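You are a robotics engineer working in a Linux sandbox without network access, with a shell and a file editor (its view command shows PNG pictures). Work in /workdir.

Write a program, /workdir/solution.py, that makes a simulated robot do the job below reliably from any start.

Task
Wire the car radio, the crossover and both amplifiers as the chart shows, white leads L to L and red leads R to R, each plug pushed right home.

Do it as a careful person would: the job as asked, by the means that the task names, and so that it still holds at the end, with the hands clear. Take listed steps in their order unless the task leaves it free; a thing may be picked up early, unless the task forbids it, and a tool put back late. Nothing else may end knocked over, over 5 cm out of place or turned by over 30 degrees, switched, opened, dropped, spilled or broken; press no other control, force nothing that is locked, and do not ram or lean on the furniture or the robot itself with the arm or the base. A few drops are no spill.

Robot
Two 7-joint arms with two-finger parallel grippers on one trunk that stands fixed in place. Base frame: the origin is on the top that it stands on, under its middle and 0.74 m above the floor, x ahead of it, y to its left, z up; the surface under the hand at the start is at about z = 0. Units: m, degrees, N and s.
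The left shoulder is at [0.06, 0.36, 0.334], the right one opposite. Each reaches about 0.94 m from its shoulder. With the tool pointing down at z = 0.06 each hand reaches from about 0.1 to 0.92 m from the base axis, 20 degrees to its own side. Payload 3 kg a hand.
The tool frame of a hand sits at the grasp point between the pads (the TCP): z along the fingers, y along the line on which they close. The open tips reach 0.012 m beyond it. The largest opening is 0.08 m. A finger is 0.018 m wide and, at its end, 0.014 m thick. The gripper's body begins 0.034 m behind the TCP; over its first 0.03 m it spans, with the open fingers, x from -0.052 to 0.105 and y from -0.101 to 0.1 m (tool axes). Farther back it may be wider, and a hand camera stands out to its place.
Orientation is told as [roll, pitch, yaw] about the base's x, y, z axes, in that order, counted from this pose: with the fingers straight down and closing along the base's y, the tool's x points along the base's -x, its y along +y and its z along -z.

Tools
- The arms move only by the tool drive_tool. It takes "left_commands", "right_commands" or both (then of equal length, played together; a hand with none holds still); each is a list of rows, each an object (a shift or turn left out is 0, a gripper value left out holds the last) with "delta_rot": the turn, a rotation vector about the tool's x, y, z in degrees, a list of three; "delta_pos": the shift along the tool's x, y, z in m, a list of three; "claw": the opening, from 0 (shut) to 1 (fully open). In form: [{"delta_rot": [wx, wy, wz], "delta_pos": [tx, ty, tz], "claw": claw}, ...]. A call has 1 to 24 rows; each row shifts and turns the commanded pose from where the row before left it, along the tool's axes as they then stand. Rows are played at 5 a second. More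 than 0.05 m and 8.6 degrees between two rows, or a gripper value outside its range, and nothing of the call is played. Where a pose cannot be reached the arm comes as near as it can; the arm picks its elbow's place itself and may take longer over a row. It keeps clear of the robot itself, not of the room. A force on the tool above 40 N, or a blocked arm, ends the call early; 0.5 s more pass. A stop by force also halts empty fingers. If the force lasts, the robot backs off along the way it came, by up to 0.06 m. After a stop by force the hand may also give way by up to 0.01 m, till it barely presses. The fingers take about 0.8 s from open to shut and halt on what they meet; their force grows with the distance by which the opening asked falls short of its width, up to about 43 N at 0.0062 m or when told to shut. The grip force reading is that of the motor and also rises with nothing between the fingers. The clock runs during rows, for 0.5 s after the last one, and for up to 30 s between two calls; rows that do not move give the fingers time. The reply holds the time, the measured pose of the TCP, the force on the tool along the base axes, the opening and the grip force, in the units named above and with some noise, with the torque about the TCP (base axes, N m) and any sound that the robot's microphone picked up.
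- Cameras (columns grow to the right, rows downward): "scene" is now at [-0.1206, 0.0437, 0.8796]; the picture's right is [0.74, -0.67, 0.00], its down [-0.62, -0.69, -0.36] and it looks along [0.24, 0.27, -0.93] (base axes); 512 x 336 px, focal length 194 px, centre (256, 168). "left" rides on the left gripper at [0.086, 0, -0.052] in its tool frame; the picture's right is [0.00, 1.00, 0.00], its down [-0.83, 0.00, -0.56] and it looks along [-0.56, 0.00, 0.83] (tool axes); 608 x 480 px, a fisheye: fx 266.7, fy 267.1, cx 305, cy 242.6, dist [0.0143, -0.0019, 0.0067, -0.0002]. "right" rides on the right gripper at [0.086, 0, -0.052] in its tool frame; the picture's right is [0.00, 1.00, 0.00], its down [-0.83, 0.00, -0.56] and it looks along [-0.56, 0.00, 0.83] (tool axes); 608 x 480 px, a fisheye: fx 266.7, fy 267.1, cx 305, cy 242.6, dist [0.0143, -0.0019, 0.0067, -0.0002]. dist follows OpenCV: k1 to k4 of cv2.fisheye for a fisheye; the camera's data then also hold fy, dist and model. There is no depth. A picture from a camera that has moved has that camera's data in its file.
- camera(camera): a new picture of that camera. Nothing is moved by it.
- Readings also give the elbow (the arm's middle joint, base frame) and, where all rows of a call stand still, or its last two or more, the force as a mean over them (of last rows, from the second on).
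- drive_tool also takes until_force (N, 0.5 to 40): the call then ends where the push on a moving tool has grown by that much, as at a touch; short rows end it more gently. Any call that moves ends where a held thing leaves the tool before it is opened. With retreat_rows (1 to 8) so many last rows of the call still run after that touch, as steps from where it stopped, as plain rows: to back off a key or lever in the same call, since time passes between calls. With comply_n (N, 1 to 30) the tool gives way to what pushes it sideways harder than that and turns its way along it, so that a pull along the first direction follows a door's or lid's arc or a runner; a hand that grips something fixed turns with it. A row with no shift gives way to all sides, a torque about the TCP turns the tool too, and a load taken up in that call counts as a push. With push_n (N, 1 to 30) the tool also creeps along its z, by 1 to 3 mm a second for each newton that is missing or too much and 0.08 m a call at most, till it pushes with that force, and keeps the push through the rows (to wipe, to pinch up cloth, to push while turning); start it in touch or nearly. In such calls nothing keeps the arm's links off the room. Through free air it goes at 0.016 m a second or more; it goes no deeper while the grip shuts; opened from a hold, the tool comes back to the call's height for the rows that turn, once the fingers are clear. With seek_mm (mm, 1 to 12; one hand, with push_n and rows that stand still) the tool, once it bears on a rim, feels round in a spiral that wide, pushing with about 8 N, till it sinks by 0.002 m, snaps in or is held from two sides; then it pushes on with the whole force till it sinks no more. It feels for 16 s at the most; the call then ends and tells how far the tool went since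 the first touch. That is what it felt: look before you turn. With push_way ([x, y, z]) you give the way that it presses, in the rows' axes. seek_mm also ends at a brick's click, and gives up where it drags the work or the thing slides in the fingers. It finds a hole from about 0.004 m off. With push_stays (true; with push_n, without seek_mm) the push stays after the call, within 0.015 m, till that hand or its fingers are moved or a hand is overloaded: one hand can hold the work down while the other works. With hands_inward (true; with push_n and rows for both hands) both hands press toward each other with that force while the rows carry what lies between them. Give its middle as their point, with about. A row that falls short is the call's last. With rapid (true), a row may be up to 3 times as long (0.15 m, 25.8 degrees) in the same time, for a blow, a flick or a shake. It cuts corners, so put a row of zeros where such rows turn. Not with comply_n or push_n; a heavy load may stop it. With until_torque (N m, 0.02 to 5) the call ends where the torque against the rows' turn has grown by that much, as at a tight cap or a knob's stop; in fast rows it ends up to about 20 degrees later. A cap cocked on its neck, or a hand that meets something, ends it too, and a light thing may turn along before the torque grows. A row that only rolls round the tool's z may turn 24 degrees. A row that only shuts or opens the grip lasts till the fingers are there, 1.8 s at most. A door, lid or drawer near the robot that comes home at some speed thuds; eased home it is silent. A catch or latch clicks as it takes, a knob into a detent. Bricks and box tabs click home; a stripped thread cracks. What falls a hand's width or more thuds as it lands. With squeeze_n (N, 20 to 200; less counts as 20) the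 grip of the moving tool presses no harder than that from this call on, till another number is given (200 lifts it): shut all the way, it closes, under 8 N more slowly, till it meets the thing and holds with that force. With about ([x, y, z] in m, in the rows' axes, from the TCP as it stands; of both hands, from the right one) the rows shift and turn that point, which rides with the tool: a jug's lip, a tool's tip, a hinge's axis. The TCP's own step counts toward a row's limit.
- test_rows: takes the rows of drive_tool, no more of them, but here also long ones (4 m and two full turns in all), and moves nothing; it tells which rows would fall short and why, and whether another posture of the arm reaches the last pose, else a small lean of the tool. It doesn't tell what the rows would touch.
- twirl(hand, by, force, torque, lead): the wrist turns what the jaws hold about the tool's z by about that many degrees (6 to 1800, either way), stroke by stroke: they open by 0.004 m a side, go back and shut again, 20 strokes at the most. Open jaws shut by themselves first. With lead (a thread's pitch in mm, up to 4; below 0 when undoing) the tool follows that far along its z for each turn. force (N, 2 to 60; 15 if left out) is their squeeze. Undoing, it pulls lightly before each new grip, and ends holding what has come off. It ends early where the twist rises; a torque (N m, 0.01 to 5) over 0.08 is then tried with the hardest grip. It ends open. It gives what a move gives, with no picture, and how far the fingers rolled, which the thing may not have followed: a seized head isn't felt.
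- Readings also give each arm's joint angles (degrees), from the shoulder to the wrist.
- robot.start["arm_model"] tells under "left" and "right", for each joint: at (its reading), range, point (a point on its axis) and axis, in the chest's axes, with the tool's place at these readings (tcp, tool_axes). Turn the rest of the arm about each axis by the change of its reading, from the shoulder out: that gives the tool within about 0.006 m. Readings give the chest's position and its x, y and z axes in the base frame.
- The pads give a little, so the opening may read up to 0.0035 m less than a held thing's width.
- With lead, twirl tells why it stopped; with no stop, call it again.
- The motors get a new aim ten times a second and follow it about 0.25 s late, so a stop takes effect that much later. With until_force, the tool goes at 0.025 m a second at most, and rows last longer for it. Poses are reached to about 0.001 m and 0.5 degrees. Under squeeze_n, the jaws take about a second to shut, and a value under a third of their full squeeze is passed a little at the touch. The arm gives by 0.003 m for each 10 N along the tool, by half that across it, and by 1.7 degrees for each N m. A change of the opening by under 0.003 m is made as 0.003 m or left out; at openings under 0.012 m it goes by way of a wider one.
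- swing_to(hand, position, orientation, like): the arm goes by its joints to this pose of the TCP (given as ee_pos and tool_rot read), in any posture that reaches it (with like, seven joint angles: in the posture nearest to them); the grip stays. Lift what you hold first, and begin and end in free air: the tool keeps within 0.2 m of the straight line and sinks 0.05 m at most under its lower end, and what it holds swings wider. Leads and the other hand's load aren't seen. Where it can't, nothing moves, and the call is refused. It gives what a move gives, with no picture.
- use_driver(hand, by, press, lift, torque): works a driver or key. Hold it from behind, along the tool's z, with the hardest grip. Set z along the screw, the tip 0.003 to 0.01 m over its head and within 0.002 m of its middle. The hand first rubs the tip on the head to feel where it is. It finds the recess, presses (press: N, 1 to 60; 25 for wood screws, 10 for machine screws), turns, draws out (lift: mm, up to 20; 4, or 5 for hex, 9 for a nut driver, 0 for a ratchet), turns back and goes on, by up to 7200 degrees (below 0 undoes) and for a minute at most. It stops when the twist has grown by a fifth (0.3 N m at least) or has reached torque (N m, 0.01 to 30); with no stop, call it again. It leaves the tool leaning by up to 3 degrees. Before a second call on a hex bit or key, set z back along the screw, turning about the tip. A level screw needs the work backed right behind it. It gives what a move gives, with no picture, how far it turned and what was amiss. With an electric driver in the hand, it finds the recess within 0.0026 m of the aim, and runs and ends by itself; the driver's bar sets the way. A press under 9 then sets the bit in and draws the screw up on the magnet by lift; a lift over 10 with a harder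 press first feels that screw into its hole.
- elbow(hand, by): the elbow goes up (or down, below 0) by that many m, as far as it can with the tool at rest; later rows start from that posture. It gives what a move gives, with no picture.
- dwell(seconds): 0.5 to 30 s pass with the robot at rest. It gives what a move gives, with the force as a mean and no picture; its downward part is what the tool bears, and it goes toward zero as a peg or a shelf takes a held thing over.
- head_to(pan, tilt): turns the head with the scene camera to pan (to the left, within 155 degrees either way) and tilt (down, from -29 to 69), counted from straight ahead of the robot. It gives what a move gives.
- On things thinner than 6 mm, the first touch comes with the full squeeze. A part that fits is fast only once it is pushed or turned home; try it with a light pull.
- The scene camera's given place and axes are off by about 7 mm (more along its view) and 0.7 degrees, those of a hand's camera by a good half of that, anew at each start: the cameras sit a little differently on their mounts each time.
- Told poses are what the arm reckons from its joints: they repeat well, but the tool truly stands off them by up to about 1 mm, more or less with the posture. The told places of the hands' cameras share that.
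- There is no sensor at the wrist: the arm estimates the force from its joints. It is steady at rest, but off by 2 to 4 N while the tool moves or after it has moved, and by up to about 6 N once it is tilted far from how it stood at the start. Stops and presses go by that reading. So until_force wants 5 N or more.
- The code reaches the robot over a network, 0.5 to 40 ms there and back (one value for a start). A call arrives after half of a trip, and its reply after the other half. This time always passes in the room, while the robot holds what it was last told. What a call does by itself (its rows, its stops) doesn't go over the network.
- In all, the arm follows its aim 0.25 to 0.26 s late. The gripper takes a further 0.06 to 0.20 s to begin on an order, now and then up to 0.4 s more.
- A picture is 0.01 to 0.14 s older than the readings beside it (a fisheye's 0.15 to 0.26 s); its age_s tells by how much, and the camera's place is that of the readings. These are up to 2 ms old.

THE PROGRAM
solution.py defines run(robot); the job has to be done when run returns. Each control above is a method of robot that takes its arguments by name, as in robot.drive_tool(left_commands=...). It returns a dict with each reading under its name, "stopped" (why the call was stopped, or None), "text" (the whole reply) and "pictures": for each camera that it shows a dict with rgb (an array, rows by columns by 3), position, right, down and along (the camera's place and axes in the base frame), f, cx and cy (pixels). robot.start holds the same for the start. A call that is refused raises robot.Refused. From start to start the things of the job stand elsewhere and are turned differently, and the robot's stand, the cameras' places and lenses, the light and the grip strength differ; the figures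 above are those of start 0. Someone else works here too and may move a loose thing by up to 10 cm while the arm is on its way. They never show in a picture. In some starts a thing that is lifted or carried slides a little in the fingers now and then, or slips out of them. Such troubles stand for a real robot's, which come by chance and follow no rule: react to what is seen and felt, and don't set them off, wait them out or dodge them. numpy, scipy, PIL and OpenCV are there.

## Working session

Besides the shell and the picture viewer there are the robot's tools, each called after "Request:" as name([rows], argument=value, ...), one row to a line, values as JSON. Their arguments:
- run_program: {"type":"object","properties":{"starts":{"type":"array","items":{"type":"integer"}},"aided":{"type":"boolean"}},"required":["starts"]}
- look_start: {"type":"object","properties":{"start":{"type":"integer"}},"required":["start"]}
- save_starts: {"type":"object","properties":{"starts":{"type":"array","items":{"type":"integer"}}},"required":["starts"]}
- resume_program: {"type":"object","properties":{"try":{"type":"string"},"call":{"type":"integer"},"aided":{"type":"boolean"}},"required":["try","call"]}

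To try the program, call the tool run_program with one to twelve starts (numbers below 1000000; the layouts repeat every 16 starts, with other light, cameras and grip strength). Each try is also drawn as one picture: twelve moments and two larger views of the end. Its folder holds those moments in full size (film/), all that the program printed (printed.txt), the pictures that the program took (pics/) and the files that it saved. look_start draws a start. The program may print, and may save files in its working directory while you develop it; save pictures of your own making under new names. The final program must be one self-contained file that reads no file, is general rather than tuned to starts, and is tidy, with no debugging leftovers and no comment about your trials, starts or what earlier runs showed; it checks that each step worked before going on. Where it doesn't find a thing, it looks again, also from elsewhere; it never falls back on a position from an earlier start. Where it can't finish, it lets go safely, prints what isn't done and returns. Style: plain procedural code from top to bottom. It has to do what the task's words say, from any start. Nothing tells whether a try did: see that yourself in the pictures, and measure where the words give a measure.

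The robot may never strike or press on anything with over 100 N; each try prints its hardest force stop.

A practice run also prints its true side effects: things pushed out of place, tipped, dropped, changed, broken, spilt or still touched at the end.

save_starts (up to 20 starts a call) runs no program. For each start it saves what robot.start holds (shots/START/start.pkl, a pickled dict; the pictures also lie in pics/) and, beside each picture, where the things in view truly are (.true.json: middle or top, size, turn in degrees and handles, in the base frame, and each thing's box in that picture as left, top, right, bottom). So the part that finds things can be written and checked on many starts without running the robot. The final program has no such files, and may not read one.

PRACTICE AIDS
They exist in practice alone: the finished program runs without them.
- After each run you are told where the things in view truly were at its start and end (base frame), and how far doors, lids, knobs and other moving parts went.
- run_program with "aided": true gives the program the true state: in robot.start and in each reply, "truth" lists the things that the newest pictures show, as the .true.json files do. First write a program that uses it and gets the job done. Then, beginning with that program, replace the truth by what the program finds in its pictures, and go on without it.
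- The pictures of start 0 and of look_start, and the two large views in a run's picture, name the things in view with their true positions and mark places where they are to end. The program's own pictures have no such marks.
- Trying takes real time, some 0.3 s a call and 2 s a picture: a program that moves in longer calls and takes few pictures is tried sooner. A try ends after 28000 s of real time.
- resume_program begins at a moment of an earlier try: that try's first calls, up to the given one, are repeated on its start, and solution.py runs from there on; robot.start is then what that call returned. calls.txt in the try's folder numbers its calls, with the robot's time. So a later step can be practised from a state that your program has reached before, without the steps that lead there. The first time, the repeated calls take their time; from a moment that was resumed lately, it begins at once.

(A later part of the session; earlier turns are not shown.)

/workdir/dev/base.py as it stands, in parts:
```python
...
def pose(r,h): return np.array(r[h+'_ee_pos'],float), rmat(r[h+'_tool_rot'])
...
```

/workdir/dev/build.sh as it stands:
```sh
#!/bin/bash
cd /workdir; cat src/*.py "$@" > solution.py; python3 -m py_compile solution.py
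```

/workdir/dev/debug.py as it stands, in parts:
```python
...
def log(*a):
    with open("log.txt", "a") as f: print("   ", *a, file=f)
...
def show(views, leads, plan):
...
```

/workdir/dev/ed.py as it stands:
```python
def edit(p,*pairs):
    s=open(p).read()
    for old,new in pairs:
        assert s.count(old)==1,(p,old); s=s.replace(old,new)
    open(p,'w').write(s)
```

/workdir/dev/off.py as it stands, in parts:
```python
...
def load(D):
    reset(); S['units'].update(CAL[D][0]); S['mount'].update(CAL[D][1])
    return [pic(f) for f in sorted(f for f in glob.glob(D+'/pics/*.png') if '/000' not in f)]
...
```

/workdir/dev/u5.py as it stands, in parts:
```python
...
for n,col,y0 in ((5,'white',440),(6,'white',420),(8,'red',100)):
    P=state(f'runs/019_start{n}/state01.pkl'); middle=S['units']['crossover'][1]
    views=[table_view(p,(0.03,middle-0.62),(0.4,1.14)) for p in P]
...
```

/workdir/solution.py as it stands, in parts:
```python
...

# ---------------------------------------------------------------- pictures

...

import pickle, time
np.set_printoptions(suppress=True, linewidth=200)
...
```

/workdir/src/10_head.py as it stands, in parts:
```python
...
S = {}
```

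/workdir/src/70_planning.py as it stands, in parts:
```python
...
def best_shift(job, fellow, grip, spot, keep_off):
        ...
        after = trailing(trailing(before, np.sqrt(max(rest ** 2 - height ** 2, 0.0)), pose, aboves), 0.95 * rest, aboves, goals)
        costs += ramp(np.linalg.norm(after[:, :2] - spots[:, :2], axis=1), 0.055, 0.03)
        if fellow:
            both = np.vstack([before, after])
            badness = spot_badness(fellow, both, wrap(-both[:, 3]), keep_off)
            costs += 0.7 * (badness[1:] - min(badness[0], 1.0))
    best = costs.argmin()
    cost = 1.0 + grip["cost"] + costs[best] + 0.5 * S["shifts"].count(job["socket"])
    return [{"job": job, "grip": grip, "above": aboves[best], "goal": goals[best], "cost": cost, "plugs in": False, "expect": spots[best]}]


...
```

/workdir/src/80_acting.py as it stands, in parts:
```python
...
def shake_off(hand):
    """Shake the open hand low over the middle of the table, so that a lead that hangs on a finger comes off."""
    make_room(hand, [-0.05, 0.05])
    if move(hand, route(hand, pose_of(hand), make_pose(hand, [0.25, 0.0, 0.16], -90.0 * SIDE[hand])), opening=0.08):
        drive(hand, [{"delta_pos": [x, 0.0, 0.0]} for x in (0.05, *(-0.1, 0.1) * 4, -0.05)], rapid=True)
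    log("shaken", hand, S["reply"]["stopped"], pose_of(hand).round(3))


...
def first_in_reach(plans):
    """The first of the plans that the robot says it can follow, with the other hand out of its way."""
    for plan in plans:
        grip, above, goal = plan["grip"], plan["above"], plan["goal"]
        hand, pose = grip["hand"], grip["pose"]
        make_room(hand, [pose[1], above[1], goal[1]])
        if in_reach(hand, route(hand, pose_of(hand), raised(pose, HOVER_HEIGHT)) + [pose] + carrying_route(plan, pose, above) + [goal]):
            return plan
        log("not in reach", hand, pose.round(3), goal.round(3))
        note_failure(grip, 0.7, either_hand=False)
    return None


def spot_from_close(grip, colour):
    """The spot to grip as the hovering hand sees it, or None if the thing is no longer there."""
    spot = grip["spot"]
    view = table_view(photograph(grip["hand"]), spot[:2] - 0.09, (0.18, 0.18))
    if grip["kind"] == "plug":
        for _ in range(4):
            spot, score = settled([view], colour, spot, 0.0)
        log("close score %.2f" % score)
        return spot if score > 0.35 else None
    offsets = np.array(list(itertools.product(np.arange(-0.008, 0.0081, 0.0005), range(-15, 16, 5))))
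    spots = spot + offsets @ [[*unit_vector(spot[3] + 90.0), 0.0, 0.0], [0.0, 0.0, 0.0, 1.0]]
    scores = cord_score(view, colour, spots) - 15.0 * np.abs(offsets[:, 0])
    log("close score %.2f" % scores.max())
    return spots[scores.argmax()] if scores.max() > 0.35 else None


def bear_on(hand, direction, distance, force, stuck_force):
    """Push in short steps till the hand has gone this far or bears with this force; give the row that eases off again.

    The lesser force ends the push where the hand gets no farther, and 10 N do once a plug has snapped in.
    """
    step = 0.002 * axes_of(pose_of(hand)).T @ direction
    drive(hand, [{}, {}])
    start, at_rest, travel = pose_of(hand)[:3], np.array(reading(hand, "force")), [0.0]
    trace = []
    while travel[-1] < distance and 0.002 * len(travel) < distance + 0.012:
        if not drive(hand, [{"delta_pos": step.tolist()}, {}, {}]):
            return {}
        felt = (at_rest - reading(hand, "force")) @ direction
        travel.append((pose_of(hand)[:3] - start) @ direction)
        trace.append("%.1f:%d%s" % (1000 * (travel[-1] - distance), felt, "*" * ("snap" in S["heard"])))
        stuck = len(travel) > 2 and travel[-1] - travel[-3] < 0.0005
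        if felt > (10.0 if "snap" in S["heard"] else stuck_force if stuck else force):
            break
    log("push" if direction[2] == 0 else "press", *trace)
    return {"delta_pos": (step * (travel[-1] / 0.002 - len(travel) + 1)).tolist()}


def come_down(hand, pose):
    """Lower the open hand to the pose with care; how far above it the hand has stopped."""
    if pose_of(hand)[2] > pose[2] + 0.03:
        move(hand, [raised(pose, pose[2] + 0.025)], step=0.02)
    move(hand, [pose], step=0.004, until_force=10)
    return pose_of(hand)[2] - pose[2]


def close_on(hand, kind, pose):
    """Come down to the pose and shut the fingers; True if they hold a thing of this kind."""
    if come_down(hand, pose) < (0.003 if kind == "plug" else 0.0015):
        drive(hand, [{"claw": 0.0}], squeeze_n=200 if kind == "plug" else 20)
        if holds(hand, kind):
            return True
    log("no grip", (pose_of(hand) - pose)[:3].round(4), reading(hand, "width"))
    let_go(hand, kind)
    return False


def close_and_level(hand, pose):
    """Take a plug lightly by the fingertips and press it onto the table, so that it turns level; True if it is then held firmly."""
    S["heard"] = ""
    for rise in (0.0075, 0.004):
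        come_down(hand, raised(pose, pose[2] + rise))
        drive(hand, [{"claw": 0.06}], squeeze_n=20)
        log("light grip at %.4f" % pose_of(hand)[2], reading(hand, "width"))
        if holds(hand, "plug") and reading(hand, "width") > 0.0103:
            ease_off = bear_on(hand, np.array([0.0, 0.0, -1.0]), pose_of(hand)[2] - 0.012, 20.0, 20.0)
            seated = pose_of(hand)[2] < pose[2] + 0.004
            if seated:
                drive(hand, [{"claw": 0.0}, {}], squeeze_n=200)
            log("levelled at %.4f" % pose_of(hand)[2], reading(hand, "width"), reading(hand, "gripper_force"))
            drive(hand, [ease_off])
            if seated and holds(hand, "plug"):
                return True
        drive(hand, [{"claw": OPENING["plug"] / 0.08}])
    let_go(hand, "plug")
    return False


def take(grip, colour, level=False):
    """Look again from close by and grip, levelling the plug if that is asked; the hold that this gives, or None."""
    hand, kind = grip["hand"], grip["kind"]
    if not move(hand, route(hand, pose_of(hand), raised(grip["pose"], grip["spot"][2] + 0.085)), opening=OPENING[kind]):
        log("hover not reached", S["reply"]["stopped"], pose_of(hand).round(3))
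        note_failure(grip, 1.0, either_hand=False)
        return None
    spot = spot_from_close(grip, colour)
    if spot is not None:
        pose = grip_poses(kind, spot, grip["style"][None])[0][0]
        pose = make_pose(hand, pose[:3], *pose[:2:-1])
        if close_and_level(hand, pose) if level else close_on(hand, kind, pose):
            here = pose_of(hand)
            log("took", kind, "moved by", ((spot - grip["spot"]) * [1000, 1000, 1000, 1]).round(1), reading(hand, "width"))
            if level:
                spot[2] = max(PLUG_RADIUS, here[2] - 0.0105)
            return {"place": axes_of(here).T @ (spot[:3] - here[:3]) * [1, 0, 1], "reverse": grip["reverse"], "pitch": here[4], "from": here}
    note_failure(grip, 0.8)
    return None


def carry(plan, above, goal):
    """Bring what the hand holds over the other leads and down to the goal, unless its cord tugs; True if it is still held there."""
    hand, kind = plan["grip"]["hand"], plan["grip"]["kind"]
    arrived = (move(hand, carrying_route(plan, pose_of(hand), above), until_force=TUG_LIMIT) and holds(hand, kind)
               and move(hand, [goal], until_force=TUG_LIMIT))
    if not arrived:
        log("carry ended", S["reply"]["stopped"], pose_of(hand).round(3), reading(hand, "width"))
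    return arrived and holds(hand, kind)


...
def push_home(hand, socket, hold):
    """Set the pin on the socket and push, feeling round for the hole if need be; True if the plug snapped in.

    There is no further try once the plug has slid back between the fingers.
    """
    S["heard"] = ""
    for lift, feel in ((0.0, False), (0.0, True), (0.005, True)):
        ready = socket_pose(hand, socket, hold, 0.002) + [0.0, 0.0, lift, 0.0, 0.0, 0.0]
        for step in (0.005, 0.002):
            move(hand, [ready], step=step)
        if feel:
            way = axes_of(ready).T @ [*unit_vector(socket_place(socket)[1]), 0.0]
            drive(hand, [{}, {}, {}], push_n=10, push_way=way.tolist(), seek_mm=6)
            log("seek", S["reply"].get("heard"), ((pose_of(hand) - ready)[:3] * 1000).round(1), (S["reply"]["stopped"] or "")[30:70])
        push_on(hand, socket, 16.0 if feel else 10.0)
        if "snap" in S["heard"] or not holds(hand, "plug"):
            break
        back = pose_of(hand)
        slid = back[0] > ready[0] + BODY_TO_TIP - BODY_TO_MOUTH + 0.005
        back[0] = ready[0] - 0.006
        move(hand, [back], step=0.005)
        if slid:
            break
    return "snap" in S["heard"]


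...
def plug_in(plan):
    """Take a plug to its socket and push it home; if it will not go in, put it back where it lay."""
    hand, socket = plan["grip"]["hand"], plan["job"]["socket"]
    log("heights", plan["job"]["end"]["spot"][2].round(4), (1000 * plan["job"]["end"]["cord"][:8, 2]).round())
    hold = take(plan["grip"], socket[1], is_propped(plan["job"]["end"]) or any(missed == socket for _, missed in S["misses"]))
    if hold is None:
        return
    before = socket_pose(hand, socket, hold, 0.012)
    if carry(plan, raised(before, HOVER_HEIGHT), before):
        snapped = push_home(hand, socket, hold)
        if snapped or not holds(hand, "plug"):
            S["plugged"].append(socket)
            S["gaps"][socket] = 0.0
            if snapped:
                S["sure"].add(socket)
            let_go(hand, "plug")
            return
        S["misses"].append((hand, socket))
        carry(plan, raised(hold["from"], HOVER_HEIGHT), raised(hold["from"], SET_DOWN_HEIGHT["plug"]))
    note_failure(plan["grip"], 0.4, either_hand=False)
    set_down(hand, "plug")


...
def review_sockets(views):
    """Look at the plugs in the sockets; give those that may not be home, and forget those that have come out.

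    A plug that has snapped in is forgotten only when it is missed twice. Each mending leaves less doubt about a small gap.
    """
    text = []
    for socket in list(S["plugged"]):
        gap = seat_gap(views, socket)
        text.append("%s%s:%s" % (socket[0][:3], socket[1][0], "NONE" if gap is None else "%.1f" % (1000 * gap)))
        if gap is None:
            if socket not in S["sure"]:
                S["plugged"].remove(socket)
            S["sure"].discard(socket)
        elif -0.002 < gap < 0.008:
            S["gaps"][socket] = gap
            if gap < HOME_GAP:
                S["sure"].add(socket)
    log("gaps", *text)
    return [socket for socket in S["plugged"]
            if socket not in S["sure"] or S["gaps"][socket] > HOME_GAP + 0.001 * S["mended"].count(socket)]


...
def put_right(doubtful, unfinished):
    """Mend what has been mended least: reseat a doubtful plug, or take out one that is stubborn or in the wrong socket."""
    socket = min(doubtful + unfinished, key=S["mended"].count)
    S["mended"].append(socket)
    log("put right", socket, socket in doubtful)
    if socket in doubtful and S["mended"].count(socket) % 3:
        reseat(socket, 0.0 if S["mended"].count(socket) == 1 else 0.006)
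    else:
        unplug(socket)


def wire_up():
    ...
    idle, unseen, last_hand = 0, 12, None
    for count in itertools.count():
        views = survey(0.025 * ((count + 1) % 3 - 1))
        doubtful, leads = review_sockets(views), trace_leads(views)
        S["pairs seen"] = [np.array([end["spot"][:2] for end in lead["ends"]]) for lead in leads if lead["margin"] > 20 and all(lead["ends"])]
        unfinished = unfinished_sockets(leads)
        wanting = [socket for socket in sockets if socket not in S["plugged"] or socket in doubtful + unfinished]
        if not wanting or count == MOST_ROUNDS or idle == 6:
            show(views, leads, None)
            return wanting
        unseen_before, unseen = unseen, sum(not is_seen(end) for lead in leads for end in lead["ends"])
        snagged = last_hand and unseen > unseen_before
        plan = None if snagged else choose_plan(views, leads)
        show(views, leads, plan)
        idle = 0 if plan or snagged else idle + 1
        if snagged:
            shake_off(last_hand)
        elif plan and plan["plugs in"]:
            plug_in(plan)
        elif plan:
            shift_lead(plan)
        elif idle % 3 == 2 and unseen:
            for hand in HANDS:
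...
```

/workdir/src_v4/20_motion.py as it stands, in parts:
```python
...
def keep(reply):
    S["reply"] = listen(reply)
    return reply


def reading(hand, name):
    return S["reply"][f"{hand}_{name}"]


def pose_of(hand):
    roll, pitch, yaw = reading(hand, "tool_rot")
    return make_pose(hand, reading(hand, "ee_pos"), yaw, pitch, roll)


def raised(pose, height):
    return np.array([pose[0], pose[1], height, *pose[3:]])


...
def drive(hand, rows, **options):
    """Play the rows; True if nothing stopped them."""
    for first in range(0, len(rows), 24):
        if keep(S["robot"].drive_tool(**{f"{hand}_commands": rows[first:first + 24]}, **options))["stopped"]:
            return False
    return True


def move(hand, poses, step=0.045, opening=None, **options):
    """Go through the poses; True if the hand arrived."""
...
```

View /workdir/tmp/a.png

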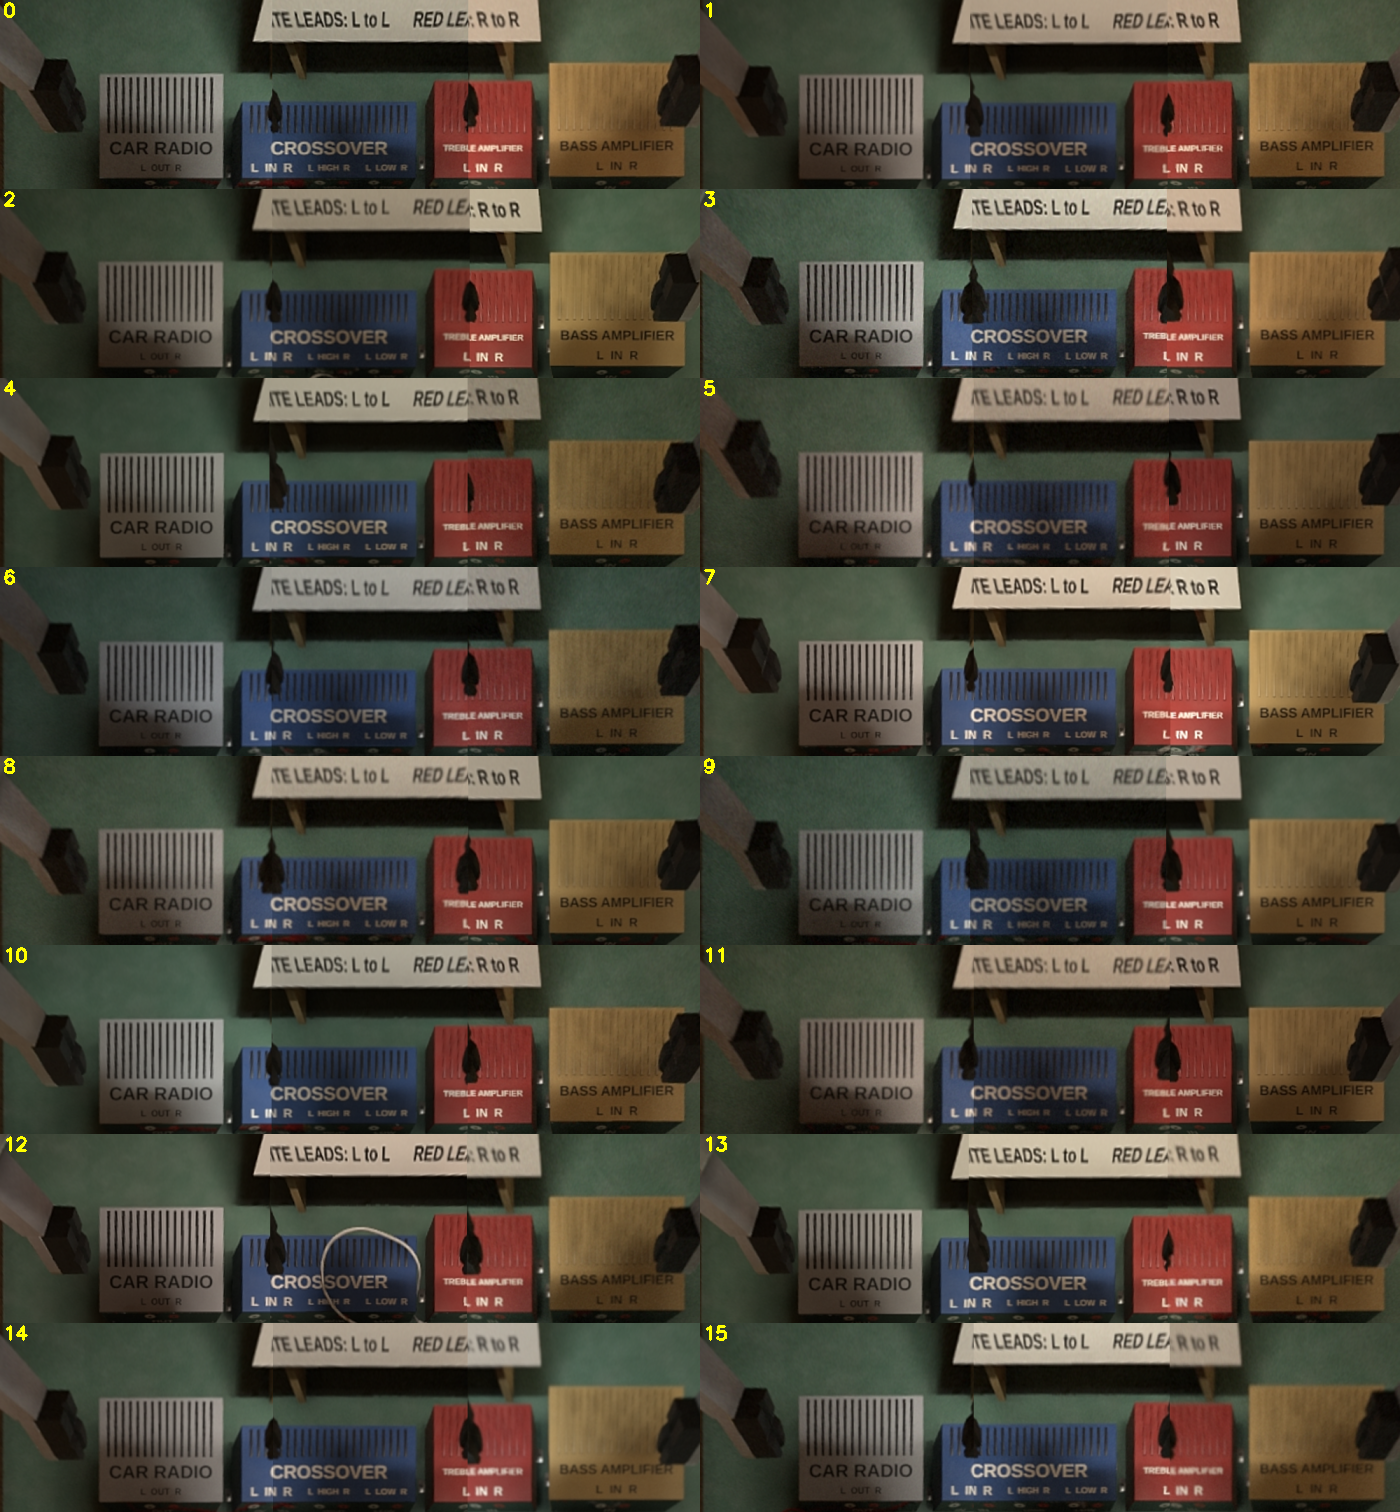

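```bash
cd /workdir; python3 - <<'E'
import glob, re, pickle, cv2, numpy as np, os
exec(open('solution.py').read().split('import pickle, time')[0])
latest={}
for d in sorted(glob.glob('runs/0*_start*')):
    if os.path.exists(d+'/state01.pkl') and int(d[5:8])>=24: latest[int(d.split('start')[1])%16]=d
tiles=[]
for k in sorted(latest):
    st=pickle.load(open(latest[k]+'/state01.pkl','rb'))
    p=st['pictures'][1]
    im=p['rgb'][0:190,120:520]
    im=np.uint8(255*(im/255.)**0.7).copy()
    cv2.putText(im,str(k),(3,16),0,0.6,(255,255,0),2); tiles.append(im)
cv2.imwrite('tmp/a.png',np.vstack([np.hstack(tiles[i:i+4]) for i in range(0,len(tiles),4)])[...,::-1])
E
```

```text
(no output)
```

View /workdir/tmp/a.png

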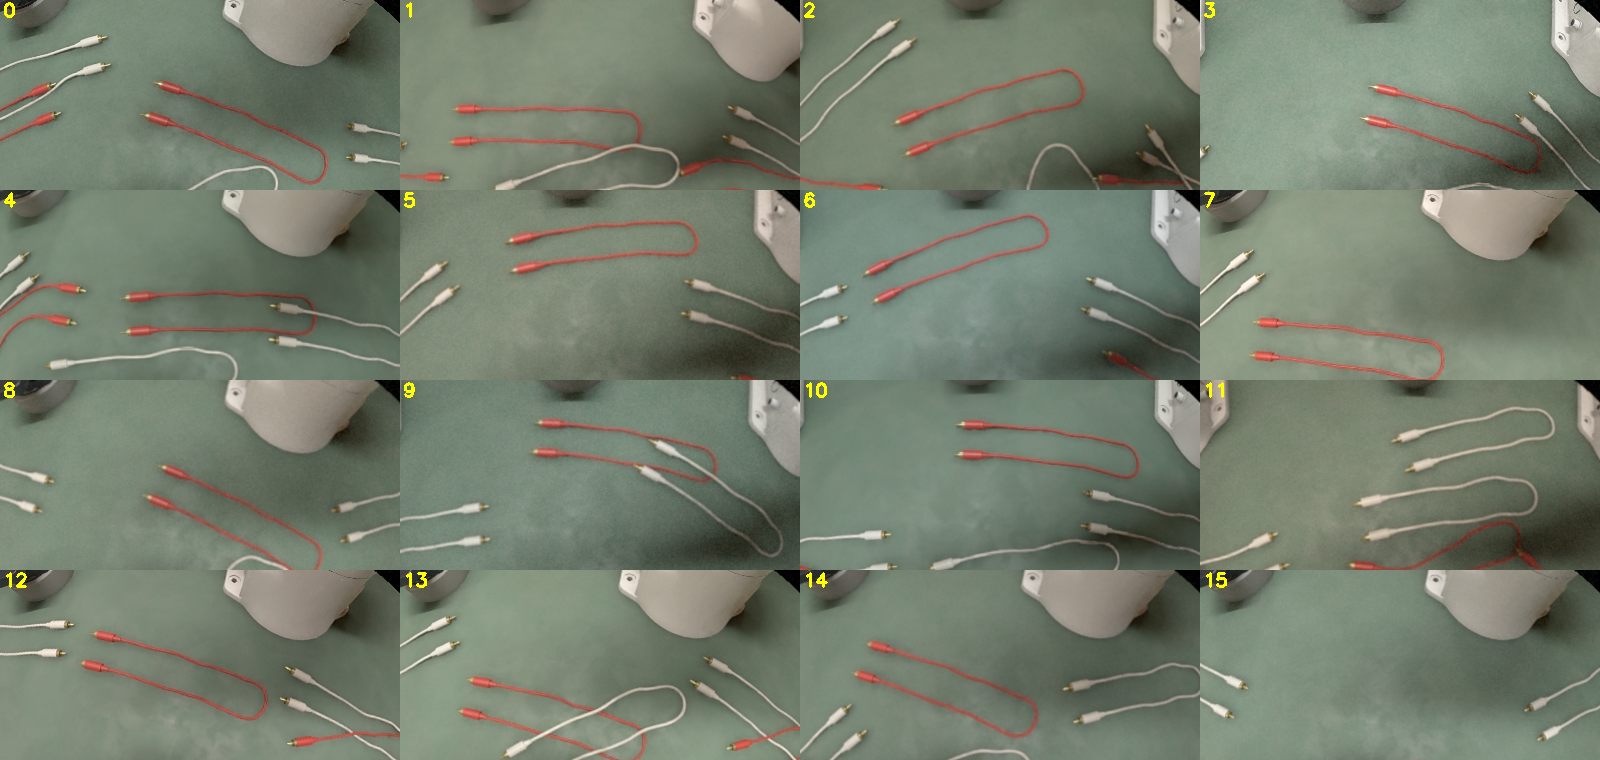

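```bash
cd /workdir; python3 - <<'E'
import glob, re, pickle, cv2, numpy as np, os
latest={}
for d in sorted(glob.glob('runs/0*_start*')):
    if os.path.exists(d+'/state01.pkl') and int(d[5:8])>=24: latest[int(d.split('start')[1])%16]=d
tiles=[]
for k in sorted(latest):
    st=pickle.load(open(latest[k]+'/state01.pkl','rb'))
    p=st['pictures'][1]
    im=p['rgb'][::-1,::-1][0:130,180:440]
    im=cv2.resize(np.uint8(255*(im/255.)**0.7),None,fx=1.3,fy=1.3,interpolation=cv2.INTER_CUBIC)
    cv2.putText(im,str(k),(3,16),0,0.6,(255,255,0),2); tiles.append(im)
cv2.imwrite('tmp/a.png',np.vstack([np.hstack(tiles[i:i+4]) for i in range(0,len(tiles),4)])[...,::-1])
E
```

```text
(no output)
```

View /workdir/tmp/a.png

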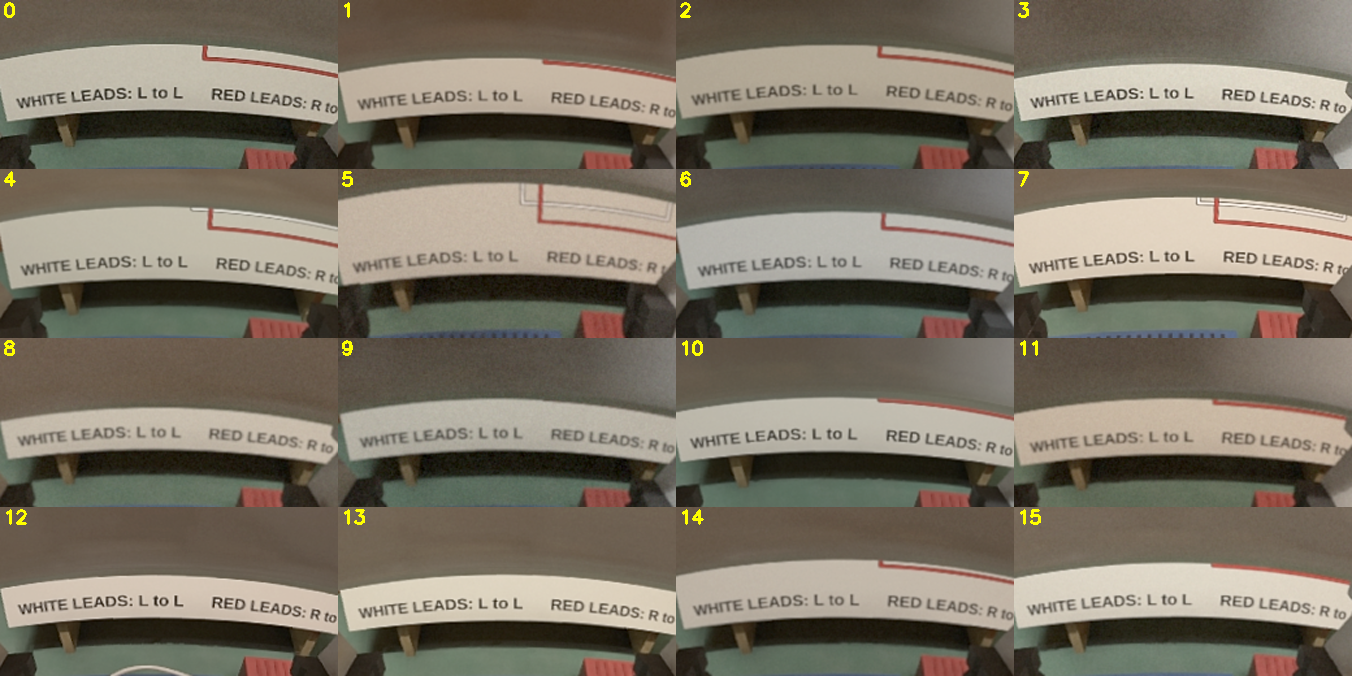

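```bash
cd /workdir; python3 -c "
from PIL import Image
print(Image.open('runs/034_start63/film/00_0s.png').size, Image.open('runs/034_start63/film.png').size)"
```

```text
(640, 400) (1280, 1000)
```

View /workdir/runs/034_start63/film.png

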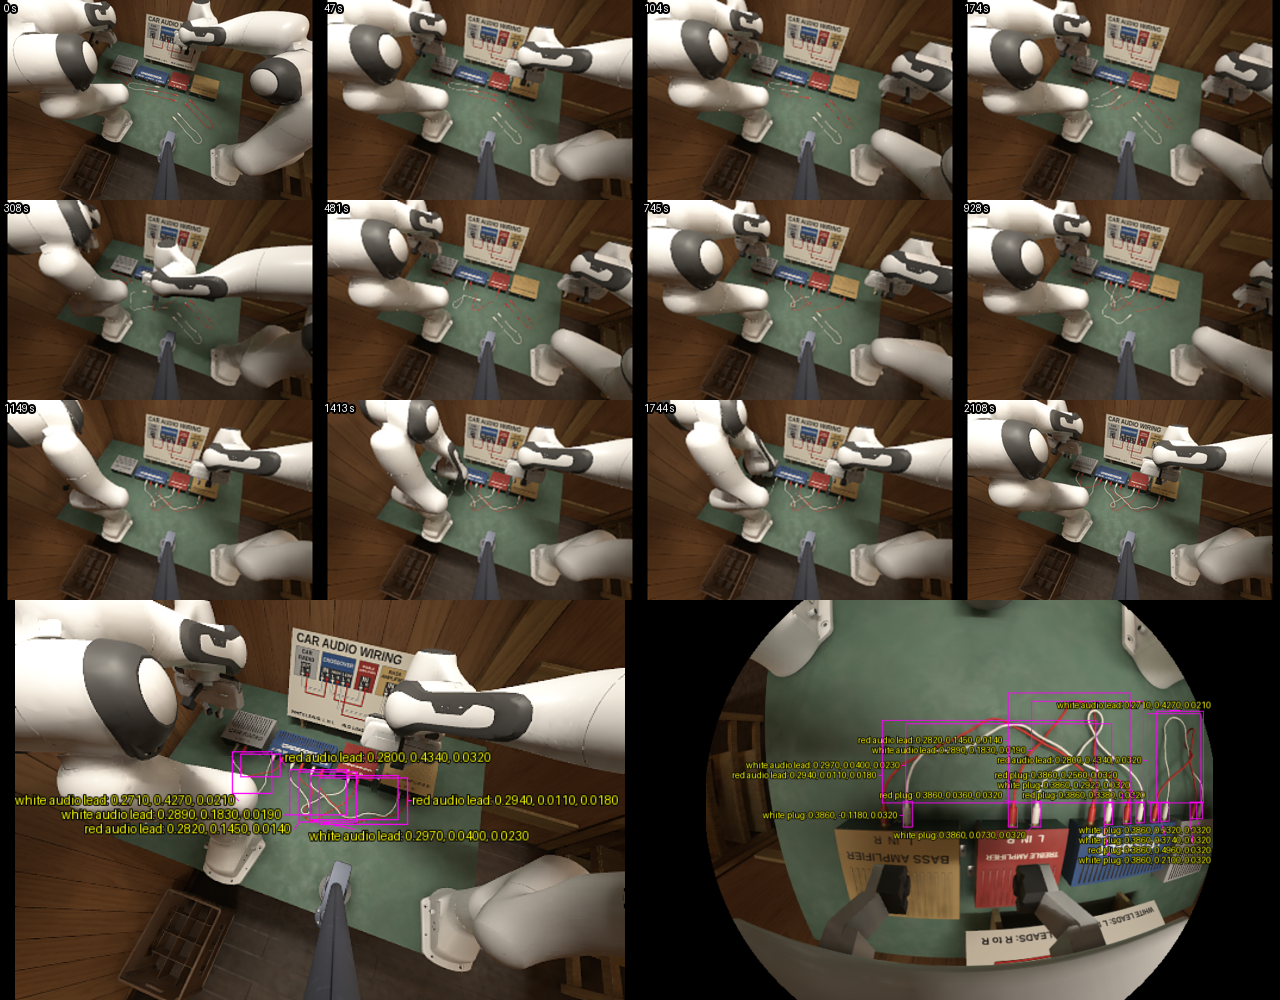

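```bash
cd /workdir; python3 - <<'E'
import glob, cv2, numpy as np, os
latest={}
for d in sorted(glob.glob('runs/0*_start*')):
    if os.path.exists(d+'/state01.pkl') and int(d[5:8])>=24 and os.path.exists(d+'/film'): latest[int(d.split('start')[1])%16]=d
ref=cv2.imread('runs/034_start63/film/03_174s.png')[22:150,280:410]
tiles=[]
for k in sorted(latest):
    best=None
    for f in sorted(glob.glob(latest[k]+'/film/*.png')):
        im=cv2.copyMakeBorder(cv2.imread(f),40,40,40,40,cv2.BORDER_CONSTANT)
        for ang in range(-24,25,6):
            r=cv2.warpAffine(im,cv2.getRotationMatrix2D((360,140),ang,1),im.shape[1::-1])
            _,v,_,(x,y)=cv2.minMaxLoc(cv2.matchTemplate(r[:330],ref,cv2.TM_CCOEFF_NORMED))
            if best is None or v>best[0]: best=(v,cv2.getRectSubPix(r,(150,140),(x+65,y+64)))
    im=cv2.resize(best[1],None,fx=2.2,fy=2.2,interpolation=cv2.INTER_CUBIC)
    cv2.putText(im,str(k),(3,16),0,0.6,(0,255,255),2); tiles.append(im)
cv2.imwrite('tmp/a.png',np.vstack([np.hstack(tiles[i:i+4]) for i in range(0,len(tiles),4)]))
E
```

```text
(no output)
```

View /workdir/tmp/a.png

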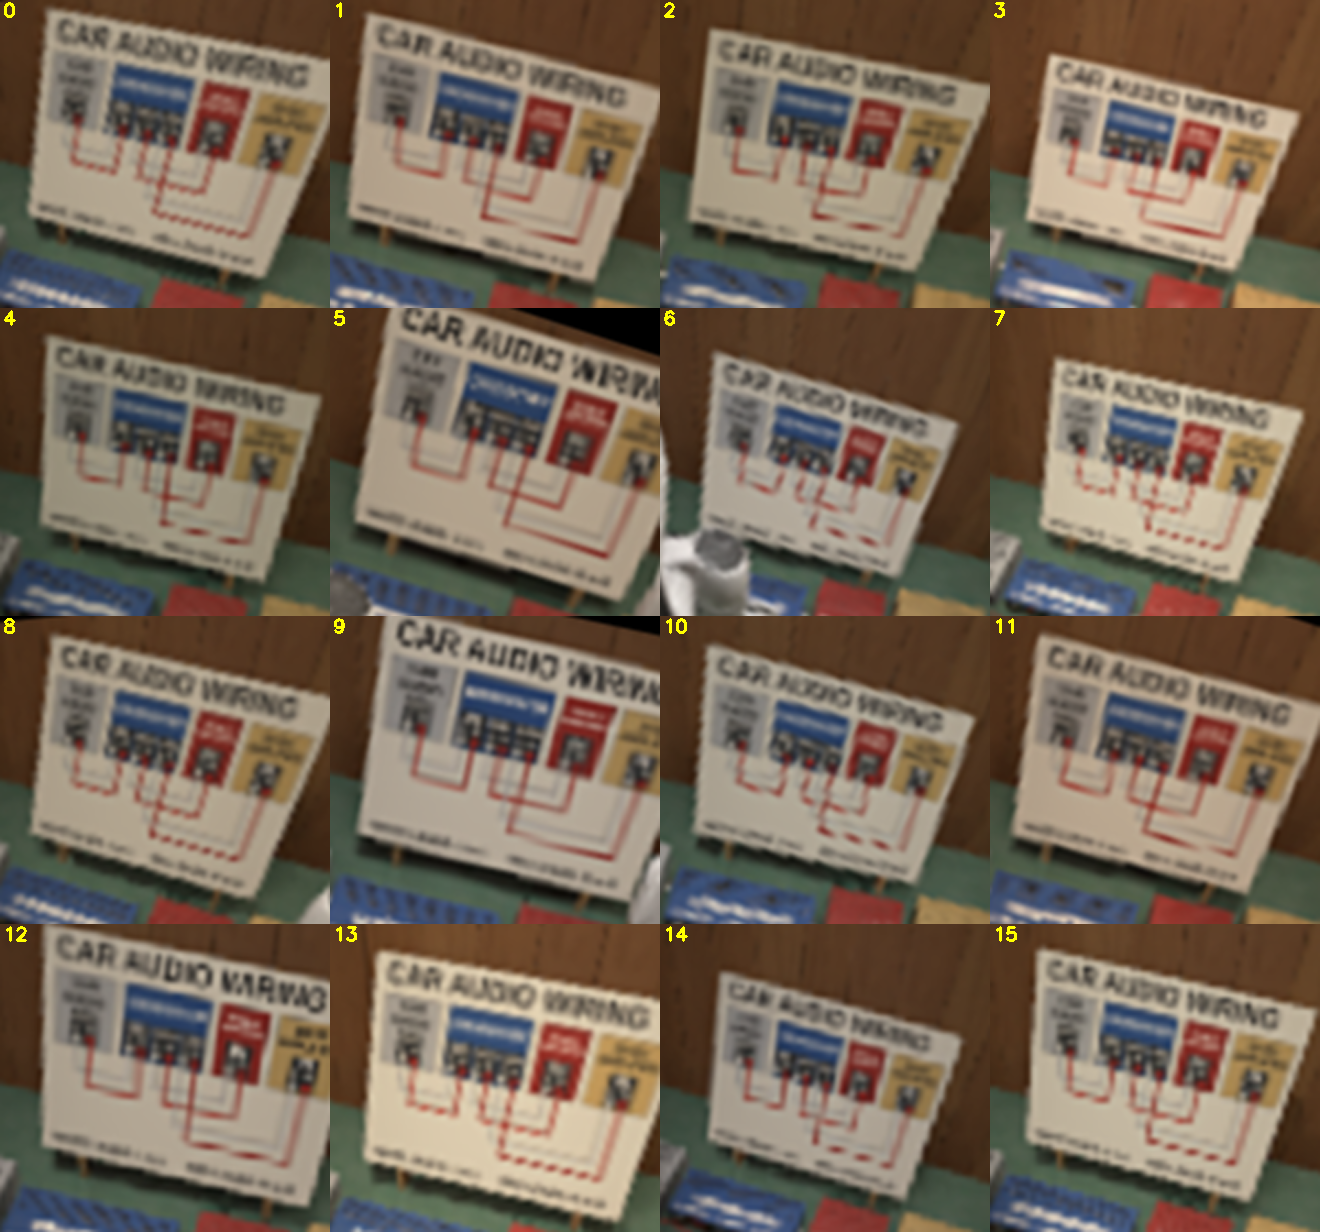

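```bash
cd /workdir; cp -r src src_v5; cat dev/ed.py; python3 - <<'E'
import re
exec(open('dev/ed.py').read())
edit('src/80_acting.py',
 ('''    log("shaken", hand, S["reply"]["stopped"], pose_of(hand).round(3))\n''',''),
 ('''        log("not in reach", hand, pose.round(3), goal.round(3))\n''',''),
 ('''        log("close score %.2f" % score)\n''',''),
 ('''    log("close score %.2f" % scores.max())\n''',''),
 ('''    trace = []\n''',''),
 ('''        trace.append("%.1f:%d%s" % (1000 * (travel[-1] - distance), felt, "*" * ("snap" in S["heard"])))\n''',''),
 ('''    log("push" if direction[2] == 0 else "press", *trace)\n''',''),
 ('''    log("no grip", (pose_of(hand) - pose)[:3].round(4), reading(hand, "width"))\n''',''),
 ('''        log("light grip at %.4f" % pose_of(hand)[2], reading(hand, "width"))\n''',''),
 ('''            log("levelled at %.4f" % pose_of(hand)[2], reading(hand, "width"), reading(hand, "gripper_force"))\n''',''),
 ('''        log("hover not reached", S["reply"]["stopped"], pose_of(hand).round(3))\n''',''),
 ('''            log("took", kind, "moved by", ((spot - grip["spot"]) * [1000, 1000, 1000, 1]).round(1), reading(hand, "width"))\n''',''),
 ('''    if not arrived:
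        log("carry ended", S["reply"]["stopped"], pose_of(hand).round(3), reading(hand, "width"))
''',''),
 ('''            log("seek", S["reply"].get("heard"), ((pose_of(hand) - ready)[:3] * 1000).round(1), (S["reply"]["stopped"] or "")[30:70])\n''',''),
 ('''    log("heights", plan["job"]["end"]["spot"][2].round(4), (1000 * plan["job"]["end"]["cord"][:8, 2]).round())\n''',''),
 ('''    text = []\n''',''),
 ('''        text.append("%s%s:%s" % (socket[0][:3], socket[1][0], "NONE" if gap is None else "%.1f" % (1000 * gap)))\n''',''),
 ('''    log("gaps", *text)\n''',''),
 ('''    log("put right", socket, socket in doubtful)\n''',''),
 ('''            show(views, leads, None)\n''',''),
 ('''        show(views, leads, plan)\n''',''),
 ('''    move(hand, [pose], step=0.004, until_force=10)
''','''    move(hand, [raised(pose, pose[2] + gap) for gap in (0.003, 0.0015, 0.0007, 0.0)], step=0.004, until_force=10)
'''),
)
edit('src/70_planning.py',(''', "plugs in": False, "expect": spots[best]}]''',''', "plugs in": False}]'''))
edit('src/20_motion.py',('''    """Play the rows; True if nothing stopped them."""
    for first in range(0, len(rows), 24):
        if keep(S["robot"].drive_tool(**{f"{hand}_commands": rows[first:first + 24]}, **options))["stopped"]:
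            return False
    return True
''','''    """Play the rows; True if they were neither stopped nor refused."""
    try:
        for first in range(0, len(rows), 24):
            if keep(S["robot"].drive_tool(**{f"{hand}_commands": rows[first:first + 24]}, **options))["stopped"]:
                return False
    except S["robot"].Refused:
        return False
    return True
'''))
E
grep -n "log(\|show(\|trace\b" src/*.py; for f in src/*.py; do sed -i 's/\bS\[/STATE[/g; s/^S = {}/STATE = {}/; s/\bS\.update/STATE.update/' $f; done; grep -n "\bS\b" src/*.py; awk 'length>120 {print FILENAME":"FNR": "$0}' src/*.py | cut -c5- 
```

```text
def edit(p,*pairs):
    s=open(p).read()
    for old,new in pairs:
        assert s.count(old)==1,(p,old); s=s.replace(old,new)
    open(p,'w').write(s)
src/50_leads.py:16:    red, green, blue = np.moveaxis(np.log((cv2.GaussianBlur(rgb, (0, 0), 0.7) + 5.0) / (np.float32(table) + 5.0)), -1, 0)
src/70_planning.py:10:    """The lead's traced lines. Of a doubtful trace from a socket only the beginning counts."""
10_head.py:27:     "crossover": {"size": (0.100, 0.246, 0.050), "tint": (-1, 0, 1), "pairs": {"in": 0.082, "high": 0.0, "low": -0.082}},
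20_motion.py:76:     """The nearest pose at which the hand can turn freely, away from the fronts, the head's post, the arms' bases and the wall."""
30_camera.py:41:     pixels = np.concatenate([np.float32(project(picture, part)) for part in np.array_split(points, 1 + points.size // 100000)])
50_leads.py:16:     red, green, blue = np.moveaxis(np.log((cv2.GaussianBlur(rgb, (0, 0), 0.7) + 5.0) / (np.float32(table) + 5.0)), -1, 0)
50_leads.py:44:     return read_map(view[layer], view["corner"], camera + (points - camera) * (camera[2] - PLUG_RADIUS) / (camera[2] - points[..., 2:]))
50_leads.py:53:         values, weights = (cv2.warpAffine(view[name], np.array([[scale, 0, column], [0, scale, row]]), view[name].shape[::-1],
50_leads.py:109:     return np.column_stack([np.repeat(places, len(yaws), axis=0), np.full(len(yaws) * len(places), height), np.tile(yaws, len(places))])
50_leads.py:123:     steps = np.array(list(itertools.product(range(-2, 3), range(-2, 3), (-rise, 0.0, rise) if rise else (0.0,), range(-2, 3))))
50_leads.py:153:     return np.column_stack([view["camera"] + shares[:, None] * (spot[:3] - view["camera"]), np.full(len(heights), spot[3])])
50_leads.py:163:     """Whether a loose plug can be at this spot. A faint one above the table has to show its gold, or it is a crossing of cords."""
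50_leads.py:178:                 found.append(settled(views, colour, line[(joint_score(views, colour, line) - 3.0 * heights).argmax()], 0.002))
50_leads.py:217:     views = [dict(view, likely=cv2.GaussianBlur(np.maximum(view[colour], 0.55 * view[other]), (0, 0), 1.0)) for view in views]
50_leads.py:227:     turns, rises = (values.ravel() for values in np.meshgrid([0.0, 3, -3, 7, -7, 12, -12, 20, -20, 34, -34], [0, -1, 1]))
50_leads.py:234:                                  np.clip(ends[:, 2:3] + rises * level_step, CORD_HEIGHTS[0], CORD_HEIGHTS[-1]).ravel(), yaws.ravel()])
50_leads.py:237:         sums = seen + (totals[:, None] + 0.12 * (turns / 15) ** 2 + 0.25 * ((turns - bends[:, None]) / 10) ** 2 + 0.1 * np.abs(rises)).ravel()
50_leads.py:239:         kept = order[np.sort(np.unique(np.floor(grown[order] / [0.003, 0.002, 0.005, 9.0]) @ [1e8, 1e5, 1e3, 1.0], return_index=True)[1])[:500]]
50_leads.py:255:     plain = [step for step, (_, totals, _) in enumerate(steps[:int(CORD_LENGTH / CORD_STEP)]) if totals[0] < 6 + 0.35 * step]
50_leads.py:278:                         + (wrap(tips[:, 3] - goal[3] + 180.0) / 20) ** 2 + (((step + 1) * CORD_STEP - CORD_LENGTH) / 0.012) ** 2)
50_leads.py:296:     spots = all_ways_round(places[(places[:, 0] < front_line() - 0.02) & (gap_to_bases(places) > 0.015)], RADIUS["cord"])
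50_leads.py:300:     cord = max((plain_part(follow_cord(costs, corner, spots[scores.argmax()] + [0.0, 0.0, 0.0, turn])) for turn in (0.0, 180.0)), key=len)
50_leads.py:330:         if any(np.abs(now - before).max() < 0.008 or np.abs(now[::-1] - before).max() < 0.008 for before in STATE["pairs seen"]):
50_leads.py:337:     return sorted((sum(links.get(pair, (LOST_CORD,))[0] + unlikeness(ends.get(pair[0]), ends.get(pair[1])) for pair in pairs), pairs)
50_leads.py:356:             links.update({pair: link for pair, link in second_try.items() if link[0] < links.get(pair, (LOST_CORD,))[0]})
60_looking.py:12:         keep(STATE["robot"].swing_to(hand=hand, position=pose[:3].tolist(), orientation=wrap(pose[3:]).tolist(), like=like))
60_looking.py:19:     """Lift the empty hand clear, also of its own arm, and swing it to a high pose, with the elbow in line and so away from the wall."""
60_looking.py:66:         for hand, stops in (("right", ((-0.12, -25), (-0.28, 25), (-0.40, -20))), ("left", ((-0.06, 25), (0.12, -25), (0.22, 20)))):
60_looking.py:76:         if all(pairs.count(pair) >= 2 for link in CHART for pair in link) and all(cameras.count(hand) >= 8 for hand in HANDS):
60_looking.py:90:                        (first, lookout(first, station(first) + shift)), (second, lookout(second, station(second) + shift))):
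70_planning.py:19:     clutter = np.maximum(ramp(level_map(views, "clutter", 0.007), 0.45, 0.8), drawn(views, lifted, 4)).astype(np.float32)
70_planning.py:80:     """The poses that grip at this spot, with the fingers just off the table at the least, and how far below the TCP they hold.
70_planning.py:85:     poses = np.column_stack([spot[:2] + shift[:, None] * unit_vector(spot[3]), np.zeros(len(styles)), roll, pitch, spot[3] + turn])
70_planning.py:87:     poses[:, 2] = np.maximum(np.abs(downward) @ [0.009, OPENING[kind] / 2 + 0.014, 0.012] + TABLE_CLEARANCE[kind], spot[2] + 0.005)
70_planning.py:110:     """The best grips on a plug or a cord at this spot: for each hand and each way round, an upright and a leaning one."""
70_planning.py:141:                               "pose": poses[best].copy(), "upright": upright[best], "reverse": reverse[best], "behind": 0.0})
70_planning.py:150:     The hold tells where the plug lies in the tool's axes, whether it points backward, and the pitch at which it is level.
70_planning.py:162:     return pose if min(reach_margin(hand, pose[None])[0], hand_clearance(pose[None], OPENING["plug"])[0]) > 0.002 else None
70_planning.py:202:             cost = (grip["cost"] + 3.0 * (abs(goal[5] - pose[5] - job["turn"]) > 180) + 0.5 * abs(goal[1] - SHOULDER[hand][1])
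70_planning.py:204:             plans.append({"job": job, "grip": grip, "above": raised(goal, HOVER_HEIGHT), "goal": goal, "cost": cost, "plugs in": True})
70_planning.py:213:     free = [other for other in leads if other["colour"] == lead["colour"] and not is_anchored(other) and any(other["ends"])]
70_planning.py:217:         total = sum((y_of([end["spot"] for end in other["ends"] if end]) - y_of([socket_place((pair, "red"))[0] for pair in link])) ** 2
70_planning.py:237:                 for end, other, socket, turn in zip(ends, ends[::-1], sockets, turns_for(lead, sockets)) if socket not in STATE["plugged"]]
70_planning.py:252:         course["cost"] += sum(harm_to(other["lead"], course) - harm_to(course["lead"], other) for other in course["rivals"])
70_planning.py:265:     robot = np.min([np.linalg.norm(corners - centre, axis=-1).min(axis=1) for centre in (HEAD_POST, *SHOULDER.values())], axis=0)
70_planning.py:268:     badness = (np.maximum(0.03 - reach, 0.0) / 0.04 + np.maximum(0.125 - robot, 0.0) / 0.03 + 1.5 * ramp(room, 0.025, 0.0)
70_planning.py:270:                + 1.5 * ramp(spots[:, 0], front_line() - 0.07, front_line()) + 0.5 * ramp(far, 0.32, 0.42) + 0.002 * np.abs(turns))
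70_planning.py:299:     x, y, turn = np.array(list(itertools.product(np.arange(0.14, 0.345, 0.02), spot[1] + np.arange(-0.30, 0.31, 0.02), range(-150, 151, 30)))).T
70_planning.py:302:     aboves, goals = (np.column_stack([spots[:, :2] - back * unit_vector(spots[:, 3]), np.tile([z, 0.0, pose[4]], (len(x), 1)), pose[5] + turn])
70_planning.py:315:     costs = (spot_badness(job, spots, job["turn"] + spot[3] - spots[:, 3], keep_off) + 2.0 * np.linalg.norm(spots[:, :2] - spot[:2], axis=1)
70_planning.py:321:         after = trailing(trailing(before, np.sqrt(max(rest ** 2 - height ** 2, 0.0)), pose, aboves), 0.95 * rest, aboves, goals)
70_planning.py:339:     farther = [(grip, first + k * CORD_STEP) for k in range(3, min(len(cord), 76), 2) for grip in grips_at(job["lead"], "cord", cord[k])]
70_planning.py:341:     grips += [dict(grip, cost=grip["cost"] + 0.3 + 3.0 * behind + 0.4 * ramp(behind, 0.08, 0.04), behind=behind) for grip, behind in farther]
70_planning.py:365:         after += sum(cover(line, other["end"]["spot"][None])[0] + ramp(np.linalg.norm(other["end"]["spot"][:2] - line[0, :2]), 0.34, 0.44)
80_acting.py:10:     """Open the fingers and lift them straight off. A cord is first drawn up, so that it cannot spring up onto a finger."""
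80_acting.py:47:         if in_reach(hand, route(hand, pose_of(hand), raised(pose, HOVER_HEIGHT)) + [pose] + carrying_route(plan, pose, above) + [goal]):
80_acting.py:105:     """Take a plug lightly by the fingertips and press it onto the table, so that it turns level; True if it is then held firmly."""
80_acting.py:137:             return {"place": axes_of(here).T @ (spot[:3] - here[:3]) * [1, 0, 1], "reverse": grip["reverse"], "pitch": here[4], "from": here}
80_acting.py:143:     """Bring what the hand holds over the other leads and down to the goal, unless its cord tugs; True if it is still held there."""
80_acting.py:211:     hold = take(plan["grip"], socket[1], is_propped(plan["job"]["end"]) or any(missed == socket for _, missed in STATE["misses"]))
80_acting.py:272:     A plug that has snapped in is forgotten only when it is missed twice. Each mending leaves less doubt about a small gap.
80_acting.py:310:     """Mend what has been mended least: reseat a doubtful plug, or take out one that is stubborn or in the wrong socket."""
80_acting.py:326:         STATE["pairs seen"] = [np.array([end["spot"][:2] for end in lead["ends"]]) for lead in leads if lead["margin"] > 20 and all(lead["ends"])]
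80_acting.py:354:     STATE.update({"robot": robot, "reply": robot.start, "heard": "", "mount": {hand: np.zeros(6) for hand in HANDS}, "units": {},
80_acting.py:355:               "plugged": [], "sure": set(), "gaps": {}, "mended": [], "pairs seen": [], "failures": [], "misses": [], "shifts": [], "clearings": 0})
80_acting.py:361:         print("Not done: these sockets are not wired as the chart shows:", ", ".join(" ".join(socket) for socket in wanting))
```

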